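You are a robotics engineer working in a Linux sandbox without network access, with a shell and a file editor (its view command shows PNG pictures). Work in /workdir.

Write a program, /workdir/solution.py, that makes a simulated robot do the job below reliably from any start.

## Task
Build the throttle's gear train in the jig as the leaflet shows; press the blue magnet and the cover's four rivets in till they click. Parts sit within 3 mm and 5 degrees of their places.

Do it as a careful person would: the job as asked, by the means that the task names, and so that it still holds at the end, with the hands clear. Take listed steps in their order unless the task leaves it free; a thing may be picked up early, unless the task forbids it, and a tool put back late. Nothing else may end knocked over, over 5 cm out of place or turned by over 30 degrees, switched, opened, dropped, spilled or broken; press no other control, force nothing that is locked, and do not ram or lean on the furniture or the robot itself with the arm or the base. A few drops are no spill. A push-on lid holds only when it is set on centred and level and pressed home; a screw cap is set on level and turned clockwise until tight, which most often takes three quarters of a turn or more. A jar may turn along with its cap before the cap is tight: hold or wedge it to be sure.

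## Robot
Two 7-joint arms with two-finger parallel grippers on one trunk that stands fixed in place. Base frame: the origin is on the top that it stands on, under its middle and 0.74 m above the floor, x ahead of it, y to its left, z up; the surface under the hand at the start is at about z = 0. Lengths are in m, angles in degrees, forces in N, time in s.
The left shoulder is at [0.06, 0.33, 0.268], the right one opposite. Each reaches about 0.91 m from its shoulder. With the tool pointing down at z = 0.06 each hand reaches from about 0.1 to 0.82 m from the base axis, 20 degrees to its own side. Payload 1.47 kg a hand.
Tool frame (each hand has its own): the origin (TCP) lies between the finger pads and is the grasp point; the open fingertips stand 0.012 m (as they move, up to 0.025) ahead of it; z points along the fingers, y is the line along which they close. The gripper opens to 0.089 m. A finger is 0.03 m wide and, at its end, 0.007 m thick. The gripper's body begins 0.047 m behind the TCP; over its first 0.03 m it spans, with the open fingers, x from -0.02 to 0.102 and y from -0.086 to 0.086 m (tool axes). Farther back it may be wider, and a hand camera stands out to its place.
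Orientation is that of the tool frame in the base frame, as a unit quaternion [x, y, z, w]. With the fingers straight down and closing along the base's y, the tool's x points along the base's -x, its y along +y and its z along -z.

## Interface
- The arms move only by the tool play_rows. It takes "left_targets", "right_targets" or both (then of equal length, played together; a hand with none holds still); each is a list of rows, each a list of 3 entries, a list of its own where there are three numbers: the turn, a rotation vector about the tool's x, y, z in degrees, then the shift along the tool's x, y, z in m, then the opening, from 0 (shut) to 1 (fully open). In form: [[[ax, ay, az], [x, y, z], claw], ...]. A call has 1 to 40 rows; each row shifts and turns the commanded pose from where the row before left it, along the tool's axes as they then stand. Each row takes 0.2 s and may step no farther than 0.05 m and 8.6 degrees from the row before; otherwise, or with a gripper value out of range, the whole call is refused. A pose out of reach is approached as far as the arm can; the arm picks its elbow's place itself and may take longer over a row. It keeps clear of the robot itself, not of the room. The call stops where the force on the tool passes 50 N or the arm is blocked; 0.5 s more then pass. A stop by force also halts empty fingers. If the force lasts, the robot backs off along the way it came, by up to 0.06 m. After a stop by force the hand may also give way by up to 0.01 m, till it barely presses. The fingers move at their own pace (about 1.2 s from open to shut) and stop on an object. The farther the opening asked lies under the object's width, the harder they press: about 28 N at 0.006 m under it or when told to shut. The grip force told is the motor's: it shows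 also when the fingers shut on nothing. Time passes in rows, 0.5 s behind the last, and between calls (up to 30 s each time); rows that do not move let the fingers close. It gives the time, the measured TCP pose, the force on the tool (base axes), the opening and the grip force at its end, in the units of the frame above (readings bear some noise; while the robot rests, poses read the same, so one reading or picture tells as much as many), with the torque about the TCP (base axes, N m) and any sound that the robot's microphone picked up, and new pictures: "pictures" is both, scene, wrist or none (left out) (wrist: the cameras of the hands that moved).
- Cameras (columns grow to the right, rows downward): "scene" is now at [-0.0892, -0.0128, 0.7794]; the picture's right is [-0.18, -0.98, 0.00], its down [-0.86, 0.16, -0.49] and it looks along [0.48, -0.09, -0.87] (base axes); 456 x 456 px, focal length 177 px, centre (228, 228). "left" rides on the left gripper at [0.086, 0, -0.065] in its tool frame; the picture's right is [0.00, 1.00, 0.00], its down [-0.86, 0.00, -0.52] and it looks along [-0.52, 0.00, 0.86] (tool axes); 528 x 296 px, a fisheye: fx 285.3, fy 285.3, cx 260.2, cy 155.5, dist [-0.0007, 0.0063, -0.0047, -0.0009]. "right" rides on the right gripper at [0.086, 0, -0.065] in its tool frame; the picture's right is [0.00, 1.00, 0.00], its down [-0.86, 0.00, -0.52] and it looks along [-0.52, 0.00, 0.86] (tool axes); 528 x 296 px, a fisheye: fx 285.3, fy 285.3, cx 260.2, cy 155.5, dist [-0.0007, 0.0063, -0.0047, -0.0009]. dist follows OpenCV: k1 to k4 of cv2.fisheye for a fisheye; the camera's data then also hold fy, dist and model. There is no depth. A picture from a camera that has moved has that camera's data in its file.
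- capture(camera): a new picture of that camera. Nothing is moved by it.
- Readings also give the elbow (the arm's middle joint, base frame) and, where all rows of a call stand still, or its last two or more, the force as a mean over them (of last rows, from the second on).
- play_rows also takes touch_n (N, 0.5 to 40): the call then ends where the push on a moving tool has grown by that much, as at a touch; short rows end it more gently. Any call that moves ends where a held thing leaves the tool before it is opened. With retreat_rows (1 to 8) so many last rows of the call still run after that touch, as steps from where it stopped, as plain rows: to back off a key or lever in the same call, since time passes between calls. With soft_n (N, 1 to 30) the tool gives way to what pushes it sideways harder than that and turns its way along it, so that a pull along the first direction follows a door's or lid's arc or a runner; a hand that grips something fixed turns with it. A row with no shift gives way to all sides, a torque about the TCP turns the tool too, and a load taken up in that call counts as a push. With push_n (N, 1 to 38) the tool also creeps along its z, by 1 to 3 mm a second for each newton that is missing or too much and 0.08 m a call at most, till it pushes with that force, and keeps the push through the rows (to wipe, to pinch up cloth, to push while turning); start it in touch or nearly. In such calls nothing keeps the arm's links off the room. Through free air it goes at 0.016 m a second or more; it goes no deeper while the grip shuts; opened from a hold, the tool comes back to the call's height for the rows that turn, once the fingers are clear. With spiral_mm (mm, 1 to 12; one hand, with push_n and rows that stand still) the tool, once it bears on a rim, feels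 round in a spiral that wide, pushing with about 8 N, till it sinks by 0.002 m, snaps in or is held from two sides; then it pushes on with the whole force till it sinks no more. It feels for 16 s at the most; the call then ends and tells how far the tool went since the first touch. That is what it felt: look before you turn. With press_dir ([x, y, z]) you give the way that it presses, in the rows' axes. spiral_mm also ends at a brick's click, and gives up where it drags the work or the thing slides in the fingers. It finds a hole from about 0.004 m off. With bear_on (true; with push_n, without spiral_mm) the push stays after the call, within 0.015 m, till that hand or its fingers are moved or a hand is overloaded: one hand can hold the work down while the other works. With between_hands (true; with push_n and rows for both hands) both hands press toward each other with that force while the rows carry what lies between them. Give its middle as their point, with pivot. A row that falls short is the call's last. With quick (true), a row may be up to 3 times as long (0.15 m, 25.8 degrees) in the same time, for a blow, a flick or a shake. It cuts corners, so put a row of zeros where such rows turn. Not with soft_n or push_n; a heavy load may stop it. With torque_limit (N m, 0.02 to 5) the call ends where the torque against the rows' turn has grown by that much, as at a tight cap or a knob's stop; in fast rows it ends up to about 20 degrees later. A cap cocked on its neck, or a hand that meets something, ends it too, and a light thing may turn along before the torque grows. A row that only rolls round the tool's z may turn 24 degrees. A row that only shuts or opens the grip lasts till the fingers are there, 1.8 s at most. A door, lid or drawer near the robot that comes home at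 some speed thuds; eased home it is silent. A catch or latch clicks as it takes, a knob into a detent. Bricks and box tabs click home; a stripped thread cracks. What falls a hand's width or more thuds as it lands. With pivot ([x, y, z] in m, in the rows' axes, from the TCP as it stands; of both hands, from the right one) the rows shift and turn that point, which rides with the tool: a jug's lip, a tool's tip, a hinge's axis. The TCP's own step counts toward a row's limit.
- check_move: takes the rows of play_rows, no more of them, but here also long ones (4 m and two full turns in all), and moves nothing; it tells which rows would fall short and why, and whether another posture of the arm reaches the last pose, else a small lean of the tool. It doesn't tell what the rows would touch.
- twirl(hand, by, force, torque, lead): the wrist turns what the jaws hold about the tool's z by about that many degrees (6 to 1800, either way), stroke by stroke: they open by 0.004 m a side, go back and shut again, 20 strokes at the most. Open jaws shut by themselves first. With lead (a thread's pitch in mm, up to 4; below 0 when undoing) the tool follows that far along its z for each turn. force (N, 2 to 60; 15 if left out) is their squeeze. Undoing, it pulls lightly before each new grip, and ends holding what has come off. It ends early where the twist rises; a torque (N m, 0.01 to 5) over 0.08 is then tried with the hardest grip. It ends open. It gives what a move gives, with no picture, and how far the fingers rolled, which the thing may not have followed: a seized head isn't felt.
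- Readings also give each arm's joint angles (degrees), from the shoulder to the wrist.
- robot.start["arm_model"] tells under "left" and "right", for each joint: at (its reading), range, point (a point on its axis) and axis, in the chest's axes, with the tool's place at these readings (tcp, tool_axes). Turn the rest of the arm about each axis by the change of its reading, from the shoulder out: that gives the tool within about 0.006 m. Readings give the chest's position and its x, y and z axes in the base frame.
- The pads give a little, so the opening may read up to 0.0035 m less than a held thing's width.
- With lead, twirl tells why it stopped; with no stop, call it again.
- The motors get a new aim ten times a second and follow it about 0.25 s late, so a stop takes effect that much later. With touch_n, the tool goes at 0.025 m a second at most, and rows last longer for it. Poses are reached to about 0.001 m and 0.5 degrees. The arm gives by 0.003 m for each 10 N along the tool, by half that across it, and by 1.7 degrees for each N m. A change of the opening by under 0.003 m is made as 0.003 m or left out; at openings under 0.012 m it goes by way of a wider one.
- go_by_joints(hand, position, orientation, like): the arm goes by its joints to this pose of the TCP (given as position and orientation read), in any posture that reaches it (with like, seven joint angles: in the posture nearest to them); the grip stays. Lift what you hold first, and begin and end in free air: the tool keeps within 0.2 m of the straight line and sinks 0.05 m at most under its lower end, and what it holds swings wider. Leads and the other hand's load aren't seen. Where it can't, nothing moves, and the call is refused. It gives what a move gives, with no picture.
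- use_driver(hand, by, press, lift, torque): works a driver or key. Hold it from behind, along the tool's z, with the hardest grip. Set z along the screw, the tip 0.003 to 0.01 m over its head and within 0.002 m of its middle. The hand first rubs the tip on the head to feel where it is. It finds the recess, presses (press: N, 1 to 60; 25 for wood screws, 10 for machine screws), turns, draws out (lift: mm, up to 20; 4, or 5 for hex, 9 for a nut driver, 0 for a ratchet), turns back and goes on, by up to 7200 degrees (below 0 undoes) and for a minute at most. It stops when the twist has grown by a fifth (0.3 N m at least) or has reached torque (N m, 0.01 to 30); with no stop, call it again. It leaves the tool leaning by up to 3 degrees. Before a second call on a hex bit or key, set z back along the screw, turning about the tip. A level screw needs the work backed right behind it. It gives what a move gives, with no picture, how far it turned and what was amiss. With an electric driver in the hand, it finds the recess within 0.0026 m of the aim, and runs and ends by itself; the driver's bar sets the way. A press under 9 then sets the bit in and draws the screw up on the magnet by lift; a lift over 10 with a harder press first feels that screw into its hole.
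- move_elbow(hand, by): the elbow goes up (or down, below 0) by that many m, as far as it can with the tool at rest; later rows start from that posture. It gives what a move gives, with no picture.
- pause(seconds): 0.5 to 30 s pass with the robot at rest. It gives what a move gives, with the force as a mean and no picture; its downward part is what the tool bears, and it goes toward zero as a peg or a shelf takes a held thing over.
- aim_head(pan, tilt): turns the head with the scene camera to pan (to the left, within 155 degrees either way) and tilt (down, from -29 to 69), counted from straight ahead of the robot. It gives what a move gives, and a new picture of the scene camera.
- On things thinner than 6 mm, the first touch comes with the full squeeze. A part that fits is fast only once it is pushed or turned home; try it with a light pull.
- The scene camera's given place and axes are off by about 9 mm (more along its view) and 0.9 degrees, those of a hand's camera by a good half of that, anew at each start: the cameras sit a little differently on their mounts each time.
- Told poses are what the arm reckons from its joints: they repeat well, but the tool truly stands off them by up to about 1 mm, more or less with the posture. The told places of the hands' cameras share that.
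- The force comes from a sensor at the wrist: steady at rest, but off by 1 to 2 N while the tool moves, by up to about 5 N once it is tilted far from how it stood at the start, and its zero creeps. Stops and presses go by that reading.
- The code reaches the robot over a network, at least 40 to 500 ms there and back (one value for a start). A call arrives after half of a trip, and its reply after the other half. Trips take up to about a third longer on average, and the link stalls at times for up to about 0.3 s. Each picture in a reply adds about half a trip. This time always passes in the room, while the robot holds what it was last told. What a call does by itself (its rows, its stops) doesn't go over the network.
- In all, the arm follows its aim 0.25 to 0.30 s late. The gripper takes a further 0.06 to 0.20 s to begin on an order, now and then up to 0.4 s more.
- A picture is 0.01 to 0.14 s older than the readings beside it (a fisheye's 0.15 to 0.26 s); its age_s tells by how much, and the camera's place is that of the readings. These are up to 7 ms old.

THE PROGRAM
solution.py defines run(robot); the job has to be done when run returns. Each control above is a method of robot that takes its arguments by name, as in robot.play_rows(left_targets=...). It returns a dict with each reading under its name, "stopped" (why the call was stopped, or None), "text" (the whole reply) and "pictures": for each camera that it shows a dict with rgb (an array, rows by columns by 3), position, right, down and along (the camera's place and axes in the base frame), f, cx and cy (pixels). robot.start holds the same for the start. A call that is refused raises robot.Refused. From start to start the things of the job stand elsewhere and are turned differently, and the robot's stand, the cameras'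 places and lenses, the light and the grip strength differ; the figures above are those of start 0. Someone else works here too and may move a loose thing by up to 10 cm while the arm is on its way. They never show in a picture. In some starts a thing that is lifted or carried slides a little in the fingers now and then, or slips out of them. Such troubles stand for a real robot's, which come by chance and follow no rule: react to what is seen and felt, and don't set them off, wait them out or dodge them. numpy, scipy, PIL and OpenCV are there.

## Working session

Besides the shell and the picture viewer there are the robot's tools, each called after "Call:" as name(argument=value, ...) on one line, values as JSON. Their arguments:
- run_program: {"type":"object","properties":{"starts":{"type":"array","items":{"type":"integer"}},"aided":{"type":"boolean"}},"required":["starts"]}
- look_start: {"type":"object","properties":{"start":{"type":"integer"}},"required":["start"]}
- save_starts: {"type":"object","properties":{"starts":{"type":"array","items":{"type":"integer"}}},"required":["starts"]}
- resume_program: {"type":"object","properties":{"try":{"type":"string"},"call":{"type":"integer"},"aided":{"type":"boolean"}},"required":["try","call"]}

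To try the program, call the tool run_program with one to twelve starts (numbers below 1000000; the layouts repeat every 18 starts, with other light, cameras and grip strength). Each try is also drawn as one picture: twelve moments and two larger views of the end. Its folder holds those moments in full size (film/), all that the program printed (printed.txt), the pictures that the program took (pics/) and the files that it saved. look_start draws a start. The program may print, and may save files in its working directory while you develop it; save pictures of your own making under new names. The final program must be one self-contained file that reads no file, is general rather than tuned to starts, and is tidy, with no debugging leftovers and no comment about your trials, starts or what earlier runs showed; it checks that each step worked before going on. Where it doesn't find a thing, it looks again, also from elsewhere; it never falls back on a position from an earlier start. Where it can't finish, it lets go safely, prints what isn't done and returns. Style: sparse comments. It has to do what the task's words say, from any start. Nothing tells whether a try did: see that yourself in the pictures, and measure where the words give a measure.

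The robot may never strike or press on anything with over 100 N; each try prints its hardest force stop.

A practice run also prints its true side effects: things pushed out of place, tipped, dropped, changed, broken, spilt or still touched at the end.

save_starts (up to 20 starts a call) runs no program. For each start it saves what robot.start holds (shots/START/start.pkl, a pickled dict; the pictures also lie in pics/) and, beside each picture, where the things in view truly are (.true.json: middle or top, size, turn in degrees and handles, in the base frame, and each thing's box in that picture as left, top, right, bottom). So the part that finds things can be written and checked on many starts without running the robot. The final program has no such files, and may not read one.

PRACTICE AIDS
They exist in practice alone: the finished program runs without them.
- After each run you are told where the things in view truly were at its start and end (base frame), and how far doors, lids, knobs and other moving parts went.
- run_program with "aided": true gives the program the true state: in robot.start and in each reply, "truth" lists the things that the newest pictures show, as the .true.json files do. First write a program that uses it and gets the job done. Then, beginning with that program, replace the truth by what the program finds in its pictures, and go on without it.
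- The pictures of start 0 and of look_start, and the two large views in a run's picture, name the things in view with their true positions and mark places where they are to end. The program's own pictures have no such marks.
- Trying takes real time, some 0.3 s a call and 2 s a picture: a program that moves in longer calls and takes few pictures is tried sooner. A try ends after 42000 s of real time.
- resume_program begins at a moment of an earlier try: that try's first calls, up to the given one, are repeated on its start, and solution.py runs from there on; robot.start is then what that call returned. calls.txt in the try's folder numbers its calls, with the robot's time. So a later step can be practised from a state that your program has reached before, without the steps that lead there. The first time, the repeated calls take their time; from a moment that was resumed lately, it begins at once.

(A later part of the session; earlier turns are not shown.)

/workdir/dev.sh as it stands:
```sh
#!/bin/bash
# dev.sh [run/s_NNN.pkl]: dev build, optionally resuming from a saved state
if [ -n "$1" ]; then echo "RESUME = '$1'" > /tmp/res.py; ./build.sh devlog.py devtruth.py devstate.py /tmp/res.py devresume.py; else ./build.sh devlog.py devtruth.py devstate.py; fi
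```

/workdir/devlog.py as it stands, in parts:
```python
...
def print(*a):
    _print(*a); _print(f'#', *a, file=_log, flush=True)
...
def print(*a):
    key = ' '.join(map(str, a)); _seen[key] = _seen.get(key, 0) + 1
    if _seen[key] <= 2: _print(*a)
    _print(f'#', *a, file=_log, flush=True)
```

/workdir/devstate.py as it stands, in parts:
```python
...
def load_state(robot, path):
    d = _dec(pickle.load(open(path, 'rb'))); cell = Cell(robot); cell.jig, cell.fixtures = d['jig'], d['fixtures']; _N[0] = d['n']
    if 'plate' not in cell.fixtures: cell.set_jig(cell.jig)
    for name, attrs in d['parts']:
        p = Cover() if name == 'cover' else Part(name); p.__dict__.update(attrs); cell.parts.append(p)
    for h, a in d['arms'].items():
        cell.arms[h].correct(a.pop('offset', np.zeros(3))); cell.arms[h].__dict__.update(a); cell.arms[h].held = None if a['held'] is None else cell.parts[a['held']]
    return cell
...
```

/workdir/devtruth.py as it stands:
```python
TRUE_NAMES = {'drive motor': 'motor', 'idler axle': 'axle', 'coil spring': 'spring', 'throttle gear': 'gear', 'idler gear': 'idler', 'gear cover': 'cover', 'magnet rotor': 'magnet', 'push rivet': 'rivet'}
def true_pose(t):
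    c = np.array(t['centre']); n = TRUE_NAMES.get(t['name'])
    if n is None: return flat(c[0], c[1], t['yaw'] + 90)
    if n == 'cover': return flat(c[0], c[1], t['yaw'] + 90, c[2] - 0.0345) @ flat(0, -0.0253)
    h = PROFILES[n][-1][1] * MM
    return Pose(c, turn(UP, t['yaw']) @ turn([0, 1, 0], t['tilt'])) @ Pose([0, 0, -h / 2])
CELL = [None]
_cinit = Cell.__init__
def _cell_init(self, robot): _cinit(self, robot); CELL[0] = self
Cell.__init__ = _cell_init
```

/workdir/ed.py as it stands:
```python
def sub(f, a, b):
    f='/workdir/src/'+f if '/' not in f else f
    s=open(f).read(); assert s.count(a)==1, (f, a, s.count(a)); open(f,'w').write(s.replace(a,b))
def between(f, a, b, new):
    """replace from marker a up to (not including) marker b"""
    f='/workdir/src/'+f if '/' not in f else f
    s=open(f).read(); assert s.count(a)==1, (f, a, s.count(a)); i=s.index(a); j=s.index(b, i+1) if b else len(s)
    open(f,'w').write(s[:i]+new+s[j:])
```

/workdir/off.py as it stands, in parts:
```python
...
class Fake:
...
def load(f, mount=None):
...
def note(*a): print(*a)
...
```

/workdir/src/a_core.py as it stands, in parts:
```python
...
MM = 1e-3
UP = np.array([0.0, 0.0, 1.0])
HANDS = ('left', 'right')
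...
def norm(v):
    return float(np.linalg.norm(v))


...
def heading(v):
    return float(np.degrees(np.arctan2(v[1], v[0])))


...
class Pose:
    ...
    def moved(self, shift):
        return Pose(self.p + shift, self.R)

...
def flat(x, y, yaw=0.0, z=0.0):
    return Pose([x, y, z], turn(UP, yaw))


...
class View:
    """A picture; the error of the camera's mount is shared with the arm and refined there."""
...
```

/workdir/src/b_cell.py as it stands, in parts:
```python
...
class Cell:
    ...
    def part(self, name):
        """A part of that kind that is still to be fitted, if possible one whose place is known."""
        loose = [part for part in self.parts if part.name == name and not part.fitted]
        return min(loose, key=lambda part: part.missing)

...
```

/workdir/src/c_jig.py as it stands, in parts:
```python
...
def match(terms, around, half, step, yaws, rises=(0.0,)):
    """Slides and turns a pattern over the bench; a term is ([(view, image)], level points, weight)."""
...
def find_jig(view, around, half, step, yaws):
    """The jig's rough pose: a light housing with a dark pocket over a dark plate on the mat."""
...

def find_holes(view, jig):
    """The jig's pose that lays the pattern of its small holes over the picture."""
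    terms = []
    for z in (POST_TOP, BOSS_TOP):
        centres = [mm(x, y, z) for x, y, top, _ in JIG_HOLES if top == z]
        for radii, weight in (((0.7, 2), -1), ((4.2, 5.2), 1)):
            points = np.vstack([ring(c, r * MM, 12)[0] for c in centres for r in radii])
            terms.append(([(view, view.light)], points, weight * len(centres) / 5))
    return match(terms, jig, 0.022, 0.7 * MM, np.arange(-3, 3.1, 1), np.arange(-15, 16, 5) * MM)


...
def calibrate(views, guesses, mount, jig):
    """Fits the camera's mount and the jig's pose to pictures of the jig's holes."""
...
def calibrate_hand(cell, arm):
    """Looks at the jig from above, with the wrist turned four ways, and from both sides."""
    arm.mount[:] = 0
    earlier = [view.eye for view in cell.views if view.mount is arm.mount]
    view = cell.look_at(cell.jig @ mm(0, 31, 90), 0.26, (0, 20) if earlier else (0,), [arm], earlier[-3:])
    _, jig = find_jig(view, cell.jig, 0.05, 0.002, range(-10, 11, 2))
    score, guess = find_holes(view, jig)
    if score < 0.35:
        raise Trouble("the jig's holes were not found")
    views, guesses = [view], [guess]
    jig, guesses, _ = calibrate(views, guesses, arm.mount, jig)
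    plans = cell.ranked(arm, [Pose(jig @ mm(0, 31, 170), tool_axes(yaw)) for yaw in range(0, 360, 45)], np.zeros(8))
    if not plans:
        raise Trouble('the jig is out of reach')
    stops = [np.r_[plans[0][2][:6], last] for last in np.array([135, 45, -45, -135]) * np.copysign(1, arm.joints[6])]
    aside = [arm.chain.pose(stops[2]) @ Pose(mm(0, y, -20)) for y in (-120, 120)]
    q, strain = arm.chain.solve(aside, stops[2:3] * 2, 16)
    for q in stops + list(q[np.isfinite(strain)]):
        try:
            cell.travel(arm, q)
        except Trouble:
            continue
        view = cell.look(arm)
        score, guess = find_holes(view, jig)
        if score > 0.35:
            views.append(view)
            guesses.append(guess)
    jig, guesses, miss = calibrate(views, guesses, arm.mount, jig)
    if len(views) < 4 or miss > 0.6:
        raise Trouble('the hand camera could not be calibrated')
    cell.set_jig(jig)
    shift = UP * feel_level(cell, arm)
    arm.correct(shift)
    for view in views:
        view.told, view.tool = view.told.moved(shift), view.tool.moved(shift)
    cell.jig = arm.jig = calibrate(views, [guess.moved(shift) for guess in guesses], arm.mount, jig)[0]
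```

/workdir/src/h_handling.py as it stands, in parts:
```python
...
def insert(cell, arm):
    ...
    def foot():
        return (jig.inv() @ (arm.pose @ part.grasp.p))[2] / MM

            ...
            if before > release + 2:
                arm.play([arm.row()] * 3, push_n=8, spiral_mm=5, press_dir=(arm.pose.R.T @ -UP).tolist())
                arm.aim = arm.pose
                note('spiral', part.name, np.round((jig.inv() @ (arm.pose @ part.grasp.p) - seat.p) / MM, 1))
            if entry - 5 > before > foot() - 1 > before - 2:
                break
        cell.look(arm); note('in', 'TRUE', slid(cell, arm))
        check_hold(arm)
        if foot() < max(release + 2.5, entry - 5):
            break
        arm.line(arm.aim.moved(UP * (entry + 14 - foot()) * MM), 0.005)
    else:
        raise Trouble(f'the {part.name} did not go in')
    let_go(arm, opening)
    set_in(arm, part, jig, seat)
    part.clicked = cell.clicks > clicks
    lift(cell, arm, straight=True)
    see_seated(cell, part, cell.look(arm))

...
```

```bash
cd /workdir && python3 - <<'E'
from ed import *
sub('c_jig.py','def find_holes(view, jig):\n    """The jig\'s pose that lays the pattern of its small holes over the picture."""',
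 'def find_holes(view, jig, span):\n    """The jig\'s pose that lays the pattern of its small holes over the picture, or None."""')
sub('c_jig.py',"    return match(terms, jig, 0.022, 0.7 * MM, np.arange(-3, 3.1, 1), np.arange(-15, 16, 5) * MM)\n",
"    score, pose = match(terms, jig, 0.028, 0.7 * MM, range(-span, span + 1), np.arange(-20, 21, 5) * MM)\n    note('holes', round(score, 2))\n    return pose if score > 0.85 else None\n")
sub('c_jig.py',"""    _, jig = find_jig(view, cell.jig, 0.05, 0.002, range(-10, 11, 2))
    score, guess = find_holes(view, jig)
    if score < 0.35:
""","""    _, jig = find_jig(view, cell.jig, 0.07, 0.002, range(-14, 15, 2))
    guess = find_holes(view, jig, 3) or find_holes(view, jig, 14)
    if not guess:
""")
sub('c_jig.py',"""        score, guess = find_holes(view, jig)
        if score > 0.35:
""","""        guess = find_holes(view, jig, 2)
        if guess:
""")
sub('c_jig.py',"""    views, guesses = [view], [guess]
    jig, guesses, _ = calibrate(views, guesses, arm.mount, jig)
""","""    views = [view]
    jig, guesses, _ = calibrate(views, [guess], arm.mount, guess.moved(-UP * guess.p[2]))
""")
sub('h_handling.py',"""        if foot() < max(release + 2.5, entry - 5):
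            break
""","""        if foot() < max(release + 2.5, entry - 5) and norm((arm.pose @ part.grasp.p - jig @ seat.p)[:2]) < 7 * MM:
            break
""")
E
cat > t68.py <<'E'
from off import *
cv2.setNumThreads(1)
true={}
for d in sorted(glob.glob('runs/04[2-7]*_start*')+glob.glob('runs/03[78]*_start*')):
    ss=sorted(glob.glob(d+'/s_*.pkl'))
    n=int(d.split('start')[1])
    if ss and n!=1075: true.setdefault(n%18,[]).append(load_state(Fake(n),ss[0]).jig)
print({k:[np.round(j.p[:2]/MM,1).tolist() for j in v] for k,v in true.items()})
for n in list(range(1000,1060))+list(range(1072,1078)):
    if n%18 not in true: continue
    s=pickle.load(open(f'shots/{n}/start.pkl','rb')); view=View(s['pictures']['scene'],np.zeros(6))
    _, rough = find_jig(view, flat(0.35, 0), (0.27, 0.45), 0.005, range(-80, 81, 6))
    score, jig = find_jig(view, rough, 0.03, 0.003, range(-12, 13, 2)); t=true[n%18][0]
    print(n,n%18,round(score,2),np.round((jig.p-t.p)[:2]/MM),round(heading(jig.R[:,0])-heading(t.R[:,0])),flush=True)
E
OMP_NUM_THREADS=1 timeout 550 python3 t68.py
```

```text
{13: [[360.2, -3.5], [359.6, -3.2], [359.6, -2.5]], 0: [[359.8, -52.9], [360.0, -52.0]], 3: [[310.6, 47.3], [309.6, 46.7], [310.7, 46.2]], 8: [[259.8, 46.5], [260.6, 47.5]], 15: [[360.6, 96.8], [360.5, 97.0], [359.5, 97.2]], 17: [[259.2, 96.9], [259.3, 96.7], [258.2, 97.8], [259.9, 98.3], [259.3, 97.8]], 1: [[309.5, -102.3], [310.0, -103.2], [309.5, -102.0]], 2: [[310.2, -2.5], [309.6, -2.6], [309.4, -2.4]], 4: [[360.9, 46.0]], 5: [[359.1, -53.4]], 6: [[359.9, -3.0], [360.3, -2.9], [360.1, -3.0], [360.3, -3.4], [359.6, -3.4]], 7: [[259.9, -53.2]], 10: [[362.5, -137.2], [363.0, -136.5], [362.6, -136.6], [363.5, -136.2], [362.0, -136.8]], 16: [[359.8, -2.3]], 11: [[260.6, 97.8]], 12: [[260.2, -53.1]],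 14: [[359.5, -152.6]]}
1000 10 1.92 [10. -6.] -3
1001 11 1.94 [  4. -16.] 0
1002 12 1.87 [7. 8.] -2
1003 13 1.85 [  5. -12.] 0
1004 14 1.91 [ -2. -12.] -4
1005 15 1.82 [13. -8.] -2
1006 16 1.75 [10.  2.] 0
1007 17 1.87 [-4.  8.] 0
1008 0 1.96 [15. -0.] -2
1009 1 1.87 [2. 4.] -2
1010 2 1.83 [6. 7.] 4
1011 3 1.95 [-4.  3.] -2
1012 4 1.86 [-16.   6.] -2
1013 5 1.89 [-9. -2.] -2
1014 6 1.87 [-8. -2.] -2
1015 7 1.77 [-5.  3.] 0
1016 8 1.97 [  8. -10.] 0
1018 10 1.89 [-2. -3.] -1
1019 11 1.94 [ -3. -13.] 4
1020 12 1.82 [10. 13.] 0
1021 13 1.82 [-0.  5.] 0
1022 14 1.94 [5. 3.] -2
1023 15 1.85 [-6. -7.] 0
1024 16 1.67 [-3. -1.] -2
1025 17 1.84 [ -6. -20.] 0
1026 0 1.84 [ 8. -7.] 0
1027 1 1.86 [-20.   7.] -2
1028 2 1.92 [-14.   2.] 4
1029 3 1.92 [ 9. -5.] 0
1030 4 1.88 [11. 14.] -2
1031 5 1.92 [-2. 18.] -2
1032 6 1.89 [-10.   5.] -2
1033 7 1.7 [5. 8.] -2
1034 8 1.87 [ 5. -2.] 0
1036 10 1.88 [ 5. -5.] -1
1037 11 1.94 [-8. -3.] 2
1038 12 1.85 [8. 3.] 0
1039 13 1.91 [5. 0.] -2
1040 14 1.96 [-12.  -2.] -2
1041 15 1.83 [16.  3.] 0
1042 16 1.83 [-7.  2.] 0
1043 17 1.86 [  3. -17.] 0
1044 0 1.85 [-8.  3.] -2
1045 1 1.75 [  2. -16.] -2
1046 2 1.78 [-20.  -2.] -2
1047 3 1.98 [ -6. -10.] -2
1048 4 1.85 [ 4. 11.] 0
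1049 5 1.93 [16.  5.] 0
1050 6 1.82 [ 5. 10.] -2
1051 7 1.74 [ 2. 10.] -2
1052 8 1.94 [21. 10.] 4
1054 10 1.91 [7. 7.] -1
1055 11 1.9 [ 17. -16.] 2
1056 12 1.91 [ -2. -12.] 0
1057 13 1.8 [-10.   8.] 0
1058 14 1.95 [8. 1.] -4
1059 15 1.88 [ -6. -17.] 2
1072 10 1.94 [10. -5.] -1
1073 11 1.9 [  2. -11.] 2
1074 12 1.87 [-8. -2.] -2
1075 13 1.84 [-2. 28.] 4
1076 14 1.9 [23.  3.] -2
1077 15 1.84 [-6. -5.] 0
```

```bash
cd /workdir && python3 - <<'E'
from ed import *
sub('c_jig.py',"find_holes(view, jig, 3) or find_holes(view, jig, 14)","find_holes(view, jig, 12)")
E
cat > t69.py <<'E'
from off import *
import time
cv2.setNumThreads(1)
def note(*a): S.append(a[1])
rng=np.random.default_rng(int(sys.argv[1]))
ds=sorted(d for d in glob.glob('runs/0[34]*_start*') if glob.glob(d+'/v_*calibrate_hand.pkl') and glob.glob(d+'/s_*.pkl'))
ds=['runs/047_start1075']+list(rng.permutation(ds)[:int(sys.argv[2])])
for d in ds:
    c2=load_state(Fake(int(d.split('start')[1])), sorted(glob.glob(d+'/s_*.pkl'))[0])
    for hand in HANDS:
        S=[]; true=c2.arms['right' if '1075' in d else hand].jig; mount=np.zeros(6)
        views=[load(f,mount) for f in sorted(glob.glob(d+'/v_*calibrate_hand.pkl'))]; views=[v for v in views if v.hand==hand]
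        t=time.time()
        _,jig=find_jig(views[0],true@flat(*rng.uniform(-.04,.04,2),rng.uniform(-8,8)),0.07,0.002,range(-14,15,2)); t1=time.time()-t
        ry=heading(jig.R[:,0])-heading(true.R[:,0])
        guess=find_holes(views[0],jig,12); t2=time.time()-t
        jig,gs,_=calibrate(views[:1],[guess],mount,guess.moved(-UP*guess.p[2]))
        gs+=[find_holes(v,jig,2) for v in views[1:]]
        jig,gs,miss=calibrate(views,gs,mount,jig)
        print(d[5:],hand,round(ry),min(S),round(miss,2),np.round((jig.p-true.p)/MM,1),np.round(np.r_[(mount-c2.arms[hand].mount)[:3]/MM,np.degrees((mount-c2.arms[hand].mount)[3:])],1),round(t1,1),round(t2,1),round(time.time()-t,1),flush=True)
E
export OMP_NUM_THREADS=1; (timeout 400 python3 t69.py 1 12 > /tmp/a.out 2>&1 &) ; timeout 400 python3 t69.py 2 12 > /tmp/b.out 2>&1; sleep 15; cat /tmp/a.out /tmp/b.out
```

```text
holes 1.3
holes 1.24
holes 1.43
holes 1.53
holes 1.3
holes 1.36
holes 1.26
Traceback (most recent call last):
  File "/workdir/t69.py", line 20, in <module>
    print(d[5:],hand,round(ry),min(S),round(miss,2),np.round((jig.p-true.p)/MM,1),np.round(np.r_[(mount-c2.arms[hand].mount)[:3]/MM,np.degrees((mount-c2.arms[hand].mount)[3:])],1),round(t1,1),round(t2,1),round(time.time()-t,1),flush=True)
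                               ~~~^^^
ValueError: min() iterable argument is empty
holes 1.31
holes 1.24
holes 1.43
holes 1.53
holes 1.3
holes 1.36
holes 1.26
Traceback (most recent call last):
  File "/workdir/t69.py", line 20, in <module>
    print(d[5:],hand,round(ry),min(S),round(miss,2),np.round((jig.p-true.p)/MM,1),np.round(np.r_[(mount-c2.arms[hand].mount)[:3]/MM,np.degrees((mount-c2.arms[hand].mount)[3:])],1),round(t1,1),round(t2,1),round(time.time()-t,1),flush=True)
                               ~~~^^^
ValueError: min() iterable argument is empty
```

```bash
cd /workdir && sed -i 's/^def note(\*a): S.append(a\[1\])/import off; off.note=lambda *a: S.append(a[1])/' t69.py; export OMP_NUM_THREADS=1; (timeout 500 python3 t69.py 1 10 > /tmp/a.out 2>&1 &) ; timeout 500 python3 t69.py 2 10 > /tmp/b.out 2>&1; sleep 15; cat /tmp/a.out /tmp/b.out
```

```text
047_start1075 left -3 1.24 0.3 [0.7 1.  0. ] [10.7  4.3  8.2  1.5 -2.6  2.3] 0.3 2.9 7.8
047_start1075 right -2 1.41 0.22 [ 0. -0.  0.] [-0.  0. -0.  0.  0.  0.] 0.2 2.8 7.8
043_start1014 left 1 1.08 0.46 [-0. -0.  0.] [ 0.  -0.2  0.3 -0.  -0.  -0. ] 0.2 2.9 8.1
043_start1014 right -1 1.39 0.25 [-0.  0.  0.] [-0.  -0.2  0.3 -0.  -0.   0. ] 0.2 2.9 7.6
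036_start52 left 2 1.13 0.42 [-0. -0.  0.] [-0.  -0.3  0.5 -0.   0.  -0. ] 0.3 4.0 10.9
036_start52 right 0 1.33 0.23 [ 0. -0.  0.] [ 0.   0.1 -0.2  0.   0.   0. ] 0.3 3.7 8.8
046_start1003 left 2 1.3 0.28 [0. 0. 0.] [-0.   0.3 -0.5  0.   0.  -0. ] 0.3 3.1 8.9
046_start1003 right -1 1.24 0.21 [ 0. -0.  0.] [ 0.   0.1 -0.2  0.  -0.  -0. ] 0.2 2.8 7.6
038_start73 left 1 1.36 0.21 [-0. -0.  0.] [-0.  -0.1  0.1 -0.  -0.   0. ] 0.2 2.8 9.2
038_start73 right 0 1.3 0.22 [-0.  0.  0.] [ 0.  -0.1  0.2 -0.  -0.   0. ] 0.3 3.6 10.4
032_start33 left -1 1.24 0.2 [0. 0. 0.] [-0.  -0.3  0.5 -0.   0.   0. ] 0.3 3.4 8.8
032_start33 right 1 1.27 0.28 [-0.  0.  0.] [-0.  -0.5  0.8  0.   0.   0. ] 0.3 3.1 8.8
042_start1027 left -3 1.39 0.2 [-0. -0.  0.] [ 0.  -0.2  0.3 -0.  -0.  -0. ] 0.2 2.7 7.7
042_start1027 right -1 1.39 0.25 [-0.  0.  0.] [-0.  -0.2  0.3 -0.  -0.  -0. ] 0.3 3.2 9.5
037_start49 left -1 1.05 0.48 [0. 0. 0.] [-0.   0.1 -0.2  0.   0.   0. ] 0.3 3.1 7.9
037_start49 right -1 1.28 0.35 [-0.  0.  0.] [-0.  -0.2  0.3 -0.  -0.   0. ] 0.2 2.8 8.0
038_start74 left -2 1.02 0.45 [-0. -0.  0.] [-0.  -0.3  0.4 -0.   0.   0. ] 0.3 3.0 8.1
038_start74 right 1 1.39 0.25 [-0.  0.  0.] [-0.  -0.1  0.2 -0.   0.  -0. ] 0.2 2.9 9.2
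043_start1003 left 0 1.31 0.29 [0.  0.1 0. ] [-0.   0.3 -0.5  0.   0.  -0. ] 0.3 2.9 7.5
043_start1003 right -1 1.33 0.2 [ 0. -0.  0.] [ 0.   0.2 -0.3  0.   0.   0. ] 0.2 2.6 7.3
038_start78 left -1 1.33 0.29 [-0. -0.  0.] [ 0.  -0.2  0.3 -0.   0.  -0. ] 0.2 2.8 7.4
038_start78 right -1 1.34 0.35 [-0. -0.  0.] [ 0. -0. -0. -0. -0.  0.] 0.3 2.9 7.8
047_start1075 left -3 1.24 0.3 [0.7 1.  0. ] [10.7  4.3  8.2  1.5 -2.6  2.3] 0.2 2.9 7.6
047_start1075 right -2 1.41 0.22 [0. 0. 0.] [-0.  0. -0.  0.  0.  0.] 0.2 2.7 7.8
032_start31 left -2 1.34 0.2 [-0.  -0.1  0. ] [ 0.  -0.4  0.7 -0.  -0.  -0. ] 0.2 2.8 7.5
032_start31 right -1 1.36 0.21 [-0.   0.1  0. ] [ 0.  -0.9  1.4 -0.  -0.   0. ] 0.2 2.9 7.7
044_start1061 left 0 1.22 0.33 [-0. -0.  0.] [ 0.  -0.2  0.3 -0.   0.   0. ] 0.2 2.7 7.6
044_start1061 right 0 1.26 0.34 [-0.  0.  0.] [ 0.  -0.3  0.4 -0.  -0.   0. ] 0.2 2.8 6.9
046_start1018 left 0 0.96 0.39 [-0.  0.  0.] [ 0.  -0.   0.1  0.  -0.  -0. ] 0.3 2.8 7.8
046_start1018 right 0 1.18 0.31 [0. 0. 0.] [ 0.  -0.3  0.4 -0.  -0.   0. ] 0.2 2.9 8.3
037_start54 left 0 1.34 0.26 [-0. -0.  0.] [ 0.  -0.1  0.1 -0.  -0.   0. ] 0.2 2.8 7.7
037_start54 right -3 1.39 0.27 [ 0. -0.  0.] [ 0.  -0.4  0.7 -0.  -0.   0. ] 0.3 2.9 8.1
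038_start76 left -1 1.33 0.26 [0. 0. 0.] [-0.   0.3 -0.4  0.   0.  -0. ] 0.2 2.7 9.0
038_start76 right -2 1.35 0.19 [ 0. -0.  0.] [ 0.  0. -0.  0. -0. -0.] 0.3 3.4 10.0
042_start1028 left -1 1.36 0.25 [-0. -0.  0.] [-0.  -0.1  0.3 -0.   0.  -0. ] 0.3 3.8 9.6
042_start1028 right 0 1.52 0.22 [-0. -0.  0.] [ 0.  -0.2  0.3 -0.   0.   0. ] 0.3 2.9 8.1
037_start69 left -1 1.31 0.3 [-0. -0.  0.] [-0.  -0.1  0.1 -0.   0.  -0. ] 0.3 3.8 9.6
037_start69 right 0 1.33 0.34 [-0.  0.  0.] [-0.  0. -0.  0.  0.  0.] 0.3 3.2 8.0
046_start1000 left 1 1.28 0.22 [-0.1 -0.   0. ] [-0.  -0.4  0.6 -0.   0.  -0. ] 0.2 2.9 8.4
046_start1000 right 0 1.21 0.27 [0. 0. 0.] [-0.  -0.1  0.1 -0.   0.  -0. ] 0.3 3.8 9.9
038_start78 left -7 1.33 0.29 [-0. -0.  0.] [ 0.  -0.2  0.3 -0.   0.  -0. ] 0.2 2.8 7.6
038_start78 right 1 1.34 0.35 [-0. -0.  0.] [ 0. -0. -0. -0. -0.  0.] 0.3 2.8 7.6
043_start1014 left -1 1.08 0.46 [-0. -0.  0.] [ 0.  -0.2  0.3 -0.  -0.  -0. ] 0.2 2.7 7.3
043_start1014 right 0 1.39 0.25 [-0.  0.  0.] [-0.  -0.2  0.3 -0.  -0.   0. ] 0.2 2.7 7.8
```

```bash
cd /workdir && python3 - <<'E'
from ed import *
sub('c_jig.py',"len(views) < 4 or miss > 0.6","len(views) < 4 or miss > 0.8")
E
./dev.sh; tail -3 solution.py
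```

```text
    if not T: return None
    t = min(T, key=lambda t: norm(np.array(t['centre']) - c))
    return f"{np.round(arm.pose.R.T @ (t['centre'] - c) / MM, 1)} tilt {t['tilt']}/{angle(pose.axis, UP):.0f}"
```

Call:
run_program(starts=[1075,1066,1067,1068,1069,1071], aided=true)

```text
start 1075: the program ran to its end; ended at 1058 s after 533 calls; force stops 0; side effects: none; picture: runs/049_start1075/film.png
truly, at the start (base frame, m): drive motor middle [0.467, 0.273, 0.032], turned 16.0 degrees; idler axle middle [0.4, 0.345, 0.029], turned -90.0 degrees; coil spring middle [0.206, 0.163, 0.006], turned -76.0 degrees; throttle gear middle [0.301, 0.267, 0.008], turned -63.0 degrees; idler gear middle [0.312, 0.252, 0.02], turned 122.0 degrees; gear cover middle [0.448, -0.122, 0.035], turned 20.0 degrees; magnet rotor middle [0.165, -0.053, 0.007], turned -86.0 degrees; push rivet middle [0.277, 0.046, 0.007], turned -128.0 degrees; push rivet middle [0.259, -0.383, 0.007], turned -31.0 degrees; push rivet middle [0.387, -0.297, 0.007], turned 11.0 degrees; push rivet middle [0.501, -0.248, 0.007], turned 110.0 degrees; gear train leaflet middle [0.662, 0.115, 0.133], turned -86.0 degrees
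truly, at the end (base frame, m): gear cover middle [0.36, 0.023, 0.113], turned -90.0 degrees; push rivet middle [0.412, -0.003, 0.102], turned -16.0 degrees; push rivet middle [0.317, 0.059, 0.102], turned -92.0 degrees; push rivet middle [0.403, 0.059, 0.102], turned 30.0 degrees; push rivet middle [0.308, -0.003, 0.102], turned -157.0 degrees
rivet: the rivet is not between the fingers
The gear train is built; the magnet and all four rivets clicked.

start 1066: the program ran to its end; ended at 981 s after 523 calls; force stops 0; side effects: none; picture: runs/049_start1066/film.png
truly, at the start (base frame, m): drive motor middle [0.474, 0.026, 0.032], turned 110.0 degrees; idler axle middle [0.4, 0.395, 0.029], turned -90.0 degrees; coil spring middle [0.203, 0.089, 0.006], turned 91.0 degrees; throttle gear middle [0.455, 0.236, 0.008], turned -42.0 degrees; idler gear middle [0.49, 0.232, 0.014], turned 4.0 degrees; gear cover middle [0.154, -0.121, 0.035], turned 157.0 degrees; magnet rotor middle [0.494, -0.106, 0.007], turned 55.0 degrees; push rivet middle [0.359, 0.229, 0.007], turned -78.0 degrees; push rivet middle [0.338, -0.06, 0.007], turned 20.0 degrees; push rivet middle [0.318, -0.025, 0.013], turned -95.0 degrees; push rivet middle [0.178, -0.269, 0.007], turned -31.0 degrees; gear train leaflet middle [0.663, 0.084, 0.133], turned -94.0 degrees
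truly, at the end (base frame, m): gear cover middle [0.36, 0.073, 0.113], turned -90.0 degrees; push rivet middle [0.412, 0.047, 0.102], turned 38.0 degrees; push rivet middle [0.403, 0.109, 0.102], turned 55.0 degrees; push rivet middle [0.317, 0.109, 0.102], turned -121.0 degrees; push rivet middle [0.308, 0.047, 0.102], turned 111.0 degrees
cover: the cover is not between the fingers
rivet: stopped (left hand): the held thing left the tool
The gear train is built; the magnet and all four rivets clicked.

start 1067: the program ran to its end; ended at 887 s after 450 calls; force stops 0; side effects: none; picture: runs/049_start1067/film.png
truly, at the start (base frame, m): drive motor middle [0.474, 0.349, 0.032], turned 99.0 degrees; idler axle middle [0.4, 0.295, 0.029], turned -90.0 degrees; coil spring middle [0.173, 0.272, 0.006], turned -110.0 degrees; throttle gear middle [0.163, 0.052, 0.008], turned -32.0 degrees; idler gear middle [0.24, 0.138, 0.014], turned 104.0 degrees; gear cover middle [0.407, -0.385, 0.035], turned 166.0 degrees; magnet rotor middle [0.415, -0.257, 0.007], turned -52.0 degrees; push rivet middle [0.473, -0.123, 0.007], turned 64.0 degrees; push rivet middle [0.223, -0.021, 0.007], turned 77.0 degrees; push rivet middle [0.39, -0.167, 0.007], turned 113.0 degrees; push rivet middle [0.464, -0.204, 0.007], turned -33.0 degrees; gear train leaflet middle [0.605, 0.067, 0.133], turned -88.0 degrees
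truly, at the end (base frame, m): gear cover middle [0.36, -0.027, 0.113], turned -90.0 degrees; push rivet middle [0.308, -0.053, 0.102], turned -179.0 degrees; push rivet middle [0.403, 0.009, 0.102], turned 15.0 degrees; push rivet middle [0.412, -0.053, 0.102], turned 28.0 degrees; push rivet middle [0.317, 0.009, 0.102], turned -147.0 degrees
The gear train is built; the magnet and all four rivets clicked.

start 1068: the program ran to its end; ended at 823 s after 452 calls; force stops 0; side effects: none; picture: runs/049_start1068/film.png
truly, at the start (base frame, m): drive motor middle [0.304, 0.415, 0.032], turned 172.0 degrees; idler axle middle [0.4, 0.345, 0.029], turned -90.0 degrees; coil spring middle [0.321, 0.266, 0.006], turned -63.0 degrees; throttle gear middle [0.231, 0.226, 0.008], turned 176.0 degrees; idler gear middle [0.184, 0.094, 0.014], turned -130.0 degrees; gear cover middle [0.397, -0.183, 0.035], turned -70.0 degrees; magnet rotor middle [0.35, 0.127, 0.007], turned -92.0 degrees; push rivet middle [0.389, 0.177, 0.007], turned 165.0 degrees; push rivet middle [0.24, -0.348, 0.007], turned -145.0 degrees; push rivet middle [0.246, 0.027, 0.007], turned 30.0 degrees; push rivet middle [0.328, -0.296, 0.007], turned -129.0 degrees; gear train leaflet middle [0.641, 0.115, 0.133], turned -101.0 degrees
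truly, at the end (base frame, m): gear cover middle [0.36, 0.023, 0.113], turned -90.0 degrees; push rivet middle [0.412, -0.003, 0.102], turned 26.0 degrees; push rivet middle [0.317, 0.059, 0.102], turned 158.0 degrees; push rivet middle [0.403, 0.059, 0.102], turned 46.0 degrees; push rivet middle [0.308, -0.003, 0.102], turned 139.0 degrees
cover: the cover has moved
The gear train is built; the magnet and all four rivets clicked.

start 1069: the program ran to its end; ended at 1428 s after 568 calls; force stops 0; side effects: none; picture: runs/049_start1069/film.png
truly, at the start (base frame, m): drive motor middle [0.37, 0.242, 0.032], turned 112.0 degrees; idler axle middle [0.3, 0.295, 0.029], turned -90.0 degrees; coil spring middle [0.172, 0.094, 0.006], turned 149.0 degrees; throttle gear middle [0.078, 0.209, 0.008], turned -13.0 degrees; idler gear middle [0.188, 0.01, 0.014], turned -167.0 degrees; gear cover middle [0.383, -0.376, 0.035], turned -87.0 degrees; magnet rotor middle [0.114, -0.048, 0.007], turned 162.0 degrees; push rivet middle [0.187, -0.038, 0.007], turned 155.0 degrees; push rivet middle [0.348, -0.133, 0.007], turned 19.0 degrees; push rivet middle [0.343, -0.194, 0.007], turned -35.0 degrees; push rivet middle [0.422, -0.116, 0.007], turned 64.0 degrees; gear train leaflet middle [0.562, -0.029, 0.133], turned -90.0 degrees
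truly, at the end (base frame, m): gear cover middle [0.26, -0.027, 0.113], turned -90.0 degrees; push rivet middle [0.208, -0.053, 0.102], turned -41.0 degrees; push rivet middle [0.303, 0.009, 0.102], turned 20.0 degrees; push rivet middle [0.312, -0.053, 0.102], turned -46.0 degrees; push rivet middle [0.217, 0.009, 0.102], turned -134.0 degrees
rivet: a move was refused: it found no way there; nothing moved
The gear train is built; the magnet and all four rivets clicked.

start 1071: the program ran to its end; ended at 836 s after 458 calls; force stops 0; side effects: none; picture: runs/049_start1071/film.png
truly, at the start (base frame, m): drive motor middle [0.303, 0.151, 0.032], turned -127.0 degrees; idler axle middle [0.4, 0.295, 0.029], turned -90.0 degrees; coil spring middle [0.257, 0.3, 0.006], turned 132.0 degrees; throttle gear middle [0.492, 0.134, 0.008], turned 74.0 degrees; idler gear middle [0.193, 0.0, 0.014], turned 38.0 degrees; gear cover middle [0.447, -0.34, 0.035], turned 20.0 degrees; magnet rotor middle [0.452, 0.014, 0.007], turned 109.0 degrees; push rivet middle [0.283, 0.1, 0.007], turned 134.0 degrees; push rivet middle [0.481, -0.155, 0.007], turned -105.0 degrees; push rivet middle [0.379, -0.168, 0.007], turned 18.0 degrees; push rivet middle [0.187, -0.059, 0.007], turned -143.0 degrees; gear train leaflet middle [0.669, -0.084, 0.133], turned -86.0 degrees
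truly, at the end (base frame, m): gear cover middle [0.36, -0.027, 0.113], turned -90.0 degrees; push rivet middle [0.412, -0.053, 0.102], turned 17.0 degrees; push rivet middle [0.403, 0.009, 0.102], turned -1.0 degrees; push rivet middle [0.317, 0.009, 0.102], turned -158.0 degrees; push rivet middle [0.308, -0.053, 0.102], turned -165.0 degrees
The gear train is built; the magnet and all four rivets clicked.
```

```bash
cd /workdir; ls -d runs/04[89]*; python3 sm.py 049 | cut -c1-190 | head -70
```

```text
runs/049_start1066
runs/049_start1067
runs/049_start1068
runs/049_start1069
runs/049_start1071
runs/049_start1075
== 049_start1066
3 # holes 1.6
5 # holes 1.33
7 # holes 1.52
9 # holes 1.66
11 # holes 1.41
13 # holes 1.51
15 # holes 1.54
21 # level left -0.1 True
26 # holes 1.8
28 # holes 1.31
30 # holes 1.6
32 # holes 1.76
34 # holes 1.6
     (x2)
38 # holes 1.5
45 # level right -0.1 True
131 # held v_131_insert spring 0.9 0.78 [ 0.   0.  -2.2] 0.71 TRUE [ 1.3  0.4 -2.6] tilt 0/0
153 # relay idler left (14, 0) 1.0 48 [0.21 0.03 0.  ] 0
266 # cover: the cover is not between the fingers
379 # relay rivet right (6, 10) 15.9 48 [ 0.44 -0.1   0.01] 90
392 # gripped v_392_see_gripped rivet 0.45 0.01 [ 3.4  0.  -1.9] TRUE [ 1.9 -0.3 -1.1] tilt 180/180
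443 # relay rivet left (28, 7) 14.9 48 [ 0.44 -0.08  0.01] 90
454 # OTHER POSTURE [ 56.  12.   0. 110. -36.  51. -93.] [ 58.  62.  19.  44. -17. 106.  -1.]
454 # rivet: stopped (left hand): the held thing left the tool
462 # relay rivet right (6, 10) 15.7 48 [ 0.44 -0.1   0.01] 90
520 # The gear train is built; the magnet and all four rivets clicked.
   end 522
== 049_start1067
3 # holes 1.32
5 # holes 1.22
7 # holes 1.41
9 # holes 1.56
11 # holes 1.52
13 # holes 1.07
15 # holes 1.2
21 # level left -0.4 True
26 # holes 1.63
28 # holes 1.36
30 # holes 1.6
32 # holes 1.68
34 # holes 1.5
36 # holes 1.38
38 # holes 1.43
44 # level right -0.3 True
311 # relay rivet left (14, 4) 6.1 48 [0.2  0.21 0.01] 90
446 # The gear train is built; the magnet and all four rivets clicked.
   end 448
== 049_start1068
4 # holes 1.95
6 # holes 1.48
8 # holes 1.62
10 # holes 1.77
12 # holes 1.57
14 # holes 1.63
16 # holes 1.6
22 # level left -0.4 True
27 # holes 1.62
29 # holes 1.33
31 # holes 1.48
33 # holes 1.67
35 # holes 1.43
37 # holes 1.48
39 # holes 1.39
45 # level right -0.1 True
105 # held v_105_insert axle 0.06 0.01 [-0.  0.  6.] 0.73 TRUE [ 0.3  0.3 -0.2] tilt 0/0
253 # inspect cover 0.64 err [ 1.1 50.8 -0.5] tilt 0/0 yaw 20/-72.0
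253 # shoved cover 0.9 [ -1. -41.  -0.] err [ 0.2 10.1 -0.5] tilt 0/0 yaw 20/-72.0
259 # cover: the cover has moved
419 # inspect rivet 0.96 err [-1.  -0.5 -1.7] tilt 82/90 yaw 34/-145.0
```

View /workdir/runs/049_start1066/film.png

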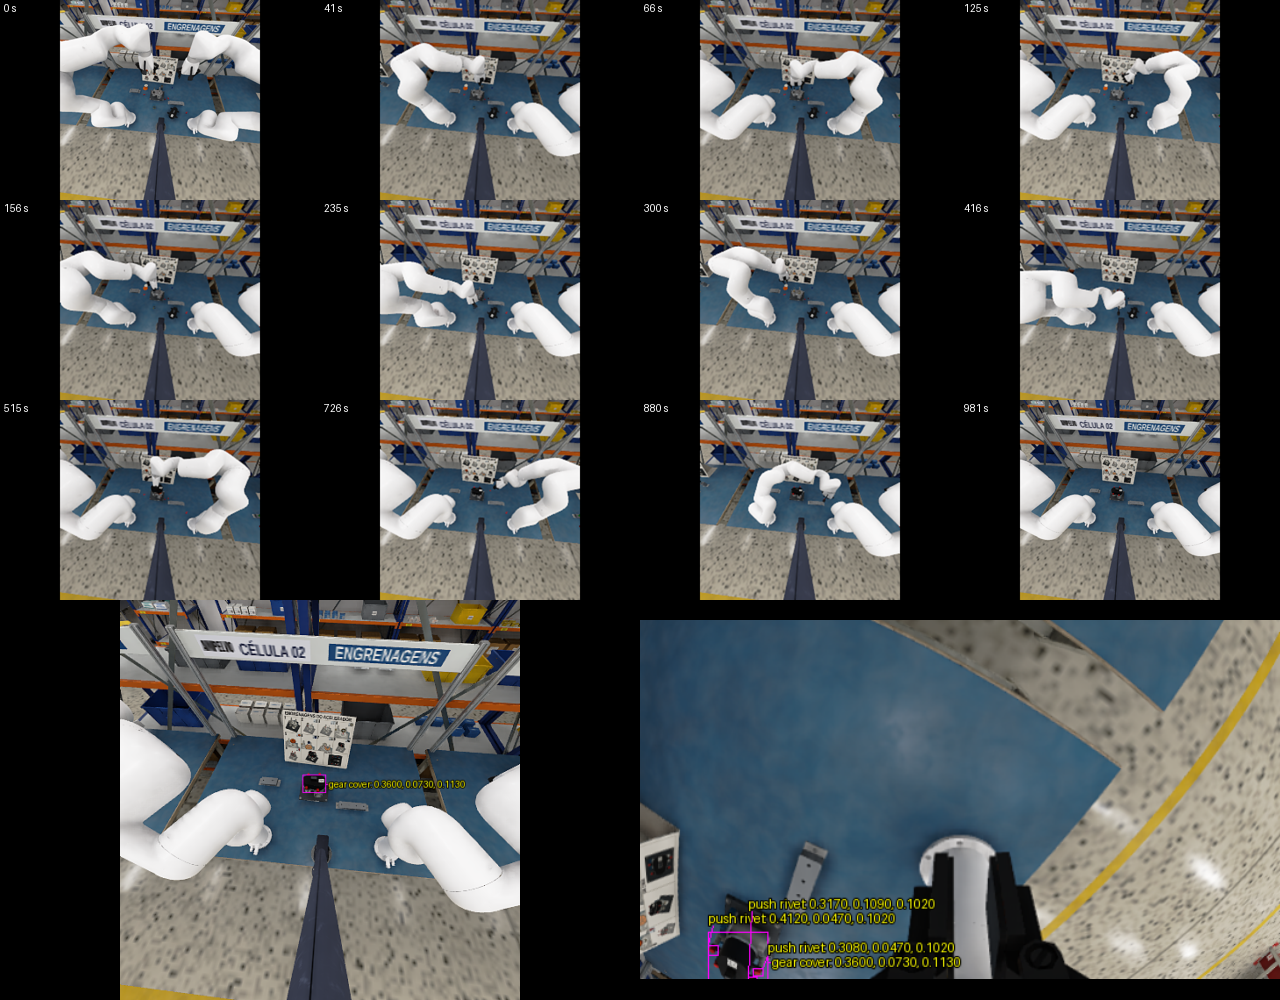

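```bash
cd /workdir && python3 sm.py 049 | grep -v "# holes\|# level" | cut -c1-200 | sed -n 20,90p; sed -n 255,270p runs/049_start1066/log.txt | cut -c1-10 >/dev/null; grep -n "cover is not between" -B16 -A6 runs/049_start1066/log.txt | cut -c1-210
```

```text
253 # inspect cover 0.64 err [ 1.1 50.8 -0.5] tilt 0/0 yaw 20/-72.0
253 # shoved cover 0.9 [ -1. -41.  -0.] err [ 0.2 10.1 -0.5] tilt 0/0 yaw 20/-72.0
259 # cover: the cover has moved
419 # inspect rivet 0.96 err [-1.  -0.5 -1.7] tilt 82/90 yaw 34/-145.0
422 # hover rivet 0.94 1.0 [0.1  1.35 0.  ] err [-0.9  0.9 -1.7] tilt 82/90 yaw 35/-145.0 True
426 # gripped v_426_see_gripped rivet 0.94 0.69 [ 0.1 -0.   0.1] TRUE [ 1.3 -0.2 -1.4] tilt 90/82
431 # held v_431_insert rivet 0.97 0.7 [-0.  0. -0.] 0.49 TRUE [ 1.6 -0.4 -1.8] tilt 8/0
450 # The gear train is built; the magnet and all four rivets clicked.
   end 452
== 049_start1069
158 # hover gear 0.93 1.0 [-1.29  3.42  0.  ] err [-1.   4.1  0. ] tilt 0/0 yaw -6/-13.0 False
162 # gripped v_162_see_gripped gear 0.77 0.96 [-25.5  -0.   25.4] TRUE [ 0.  -0.4 -0. ] tilt 0/0
166 # held v_166_insert gear 0.55 0.88 [-2.7  0.  -2.7] 0.13 TRUE [-0.1 -0.2  0.6] tilt 0/0
234 # gripped v_234_see_gripped idler 0.63 0.0 [8.7 0.  2.3] TRUE [ 1.3  0.7 -0.2] tilt 0/0
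234 # aslant [-22.  39.   0.]
326 # relay rivet right (14, 7) 9.0 48 [0.2  0.15 0.01] 90
391 # rivet: a move was refused: it found no way there; nothing moved
439 # roll rivet right [-14.   6.  -2.] [ 0.24 -0.11 -0.97]
451 # roll rivet right [-14.   7.  -2.] [ 0.23 -0.11 -0.97]
463 # roll rivet left [-14.   7.   0.] [ 0.2   0.16 -0.97]
475 # aslant [23. 39.  0.]
482 # roll rivet left [-15.   6.   0.] [ 0.19  0.17 -0.97]
489 # aslant [23. 39.  0.]
495 # relay rivet right (6, 6) 16.3 48 [ 0.38 -0.16  0.01] 90
511 # gripped v_511_see_gripped rivet 0.98 0.78 [-1.3  0.   0. ] TRUE [ 0.1 -0.5 -0.1] tilt 85/90
517 # held v_517_lay rivet 0.96 0.81 [-0.   0.  -1.9] 0.77 TRUE [ 0.3  0.1 -0.8] tilt 85/90
561 # The gear train is built; the magnet and all four rivets clicked.
   end 563
== 049_start1071
292 # held v_292_insert rivet 0.48 0.72 [ 0.3 -0.   0.2] 0.24 TRUE [-1.3 -0.1  2.5] tilt 0/0
316 # relay rivet right (14, 6) 7.1 48 [0.23 0.12 0.01] 90
456 # The gear train is built; the magnet and all four rivets clicked.
   end 458
== 049_start1075
     (x2)
154 # relay idler left (14, 0) 0.6 48 [0.48 0.18 0.  ] 0
218 # in TRUE [ 0.9  0.2 -0.5] tilt 5/0
298 # relay rivet right (6, 6) 14.6 48 [ 0.47 -0.13  0.01] 90
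366 # relay rivet right (14, 6) 5.9 48 [ 0.47 -0.11  0.01] 90
423 # relay rivet right (14, 8) 8.4 48 [ 0.47 -0.13  0.01] 90
429 # rivet: the rivet is not between the fingers
437 # relay rivet right (14, 8) 10.3 48 [ 0.47 -0.13  0.01] 90
531 # The gear train is built; the magnet and all four rivets clicked.
   end 533
357-# pressed [([-0.5, 36.1, 100.0], 0, 24.0)]
358-# STATE 255 cover
359-256 t454.8 c69 r828 l swing_to<follow<travel<look_at   p [193.2, -120.9, 174.8] F [0.0, -1.0, 0.2] w 20.8 g 0.1 J[  20   19   45  111   16   70 -122] 
360-257 t455.9 c69 r830 l swing_to<follow<travel<look_at   p [193.3, -121.2, 150.1] F [-0.2, -1.1, 0.2] w 20.8 g 0.0 J[  21   21   45  112   14   66 -122] 
361-258 t455.9 c69 r831 l look<look<look_at<inspect   p [193.3, -121.2, 150.1] F [-0.2, -1.1, 0.2] w 20.8 g None  taken
362-259 t461.3 c70 r837 l swing_to<follow<travel<look_at   p [200.2, -120.6, 147.5] F [-0.1, -0.6, 0.0] w 20.8 g 0.1 J[ 30  11  41 121   2  54  69] 
363-260 t461.3 c70 r839 l look<look<look_at<inspect   p [200.2, -120.6, 147.5] F [-0.1, -0.6, 0.0] w 20.8 g None  taken
364-# inspect cover 0.95 err [-1.   1.3 -0.5] tilt 0/0 yaw -113/157.0
365-# plan left (19, 0) 0.9 [ 0.  26.  76.7] 31 [0. 0. 1.]
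366-261 t463.7 c71 r843 l grip<take<fetch<fit_part 1  p [199.2, -121.3, 147.4] F [-0.5, -0.6, 0.2] w 30.7 g 0.0  
367-262 t464.8 c71 r844 l swing_to<follow<travel<take   p [153.8, -119.7, 121.8] F [-0.2, -0.1, 0.8] w 30.7 g 0.1 J[ 35   9  44 128  -8  46  62] 
368-263 t464.8 c71 r846 l look<look<take<fetch   p [153.8, -119.7, 121.8] F [-0.2, -0.1, 0.8] w 30.7 g None  taken
369-# hover cover 0.98 0.91 [-0.43 -0.53 -0.  ] err [-1.5  0.8 -0.5] tilt 0/0 yaw -113/157.0 True
370-264 t466.0 c71 r848 l line<settle<take<fetch 1  p [153.2, -119.8, 111.2] F [-0.4, -0.6, 0.3] w 30.7 g 0.0  
371-265 t468.5 c71 r851 l line<take<fetch<fit_part 9 {'touch_n': 6} p [153.9, -120.5, 76.6] F [0.0, -0.7, 0.5] w 30.7 g 0.1  
372-266 t469.8 c71 r853 l grip<take<fetch<fit_part 1  p [154.0, -120.3, 76.6] F [-0.2, -0.7, 0.3] w 10.9 g 0.1  
373:# cover: the cover is not between the fingers
374-267 t471.1 c71 r854 l grip<recover<fit_part<run 1  p [154.0, -120.3, 76.5] F [-0.1, -0.7, 0.4] w 22.7 g 0.1  
375-268 t473.8 c71 r858 l line<lift<recover<fit_part 9 {'touch_n': 10} p [153.5, -120.3, 121.6] F [-0.2, -0.7, -0.1] w 22.7 g 0.1  
376-# STATE 268 cover
377-269 t476.0 c72 r861 l swing_to<follow<travel<look_at   p [200.2, -120.4, 147.7] F [0.0, -0.6, 0.0] w 22.7 g 0.1 J[ 31  10  40 121   2  54  69] 
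378-270 t480.5 c72 r866 l swing_to<follow<travel<look_at   p [194.2, -119.4, 280.0] F [-0.4, -1.1, 0.5] w 22.7 g 0.1 J[  18   12   46  100   19   86 -119] 
379-271 t480.5 c72 r867 l look<look<look_at<seek   p [194.2, -119.4, 280.0] F [-0.4, -1.1, 0.5] w 22.7 g None  taken
```

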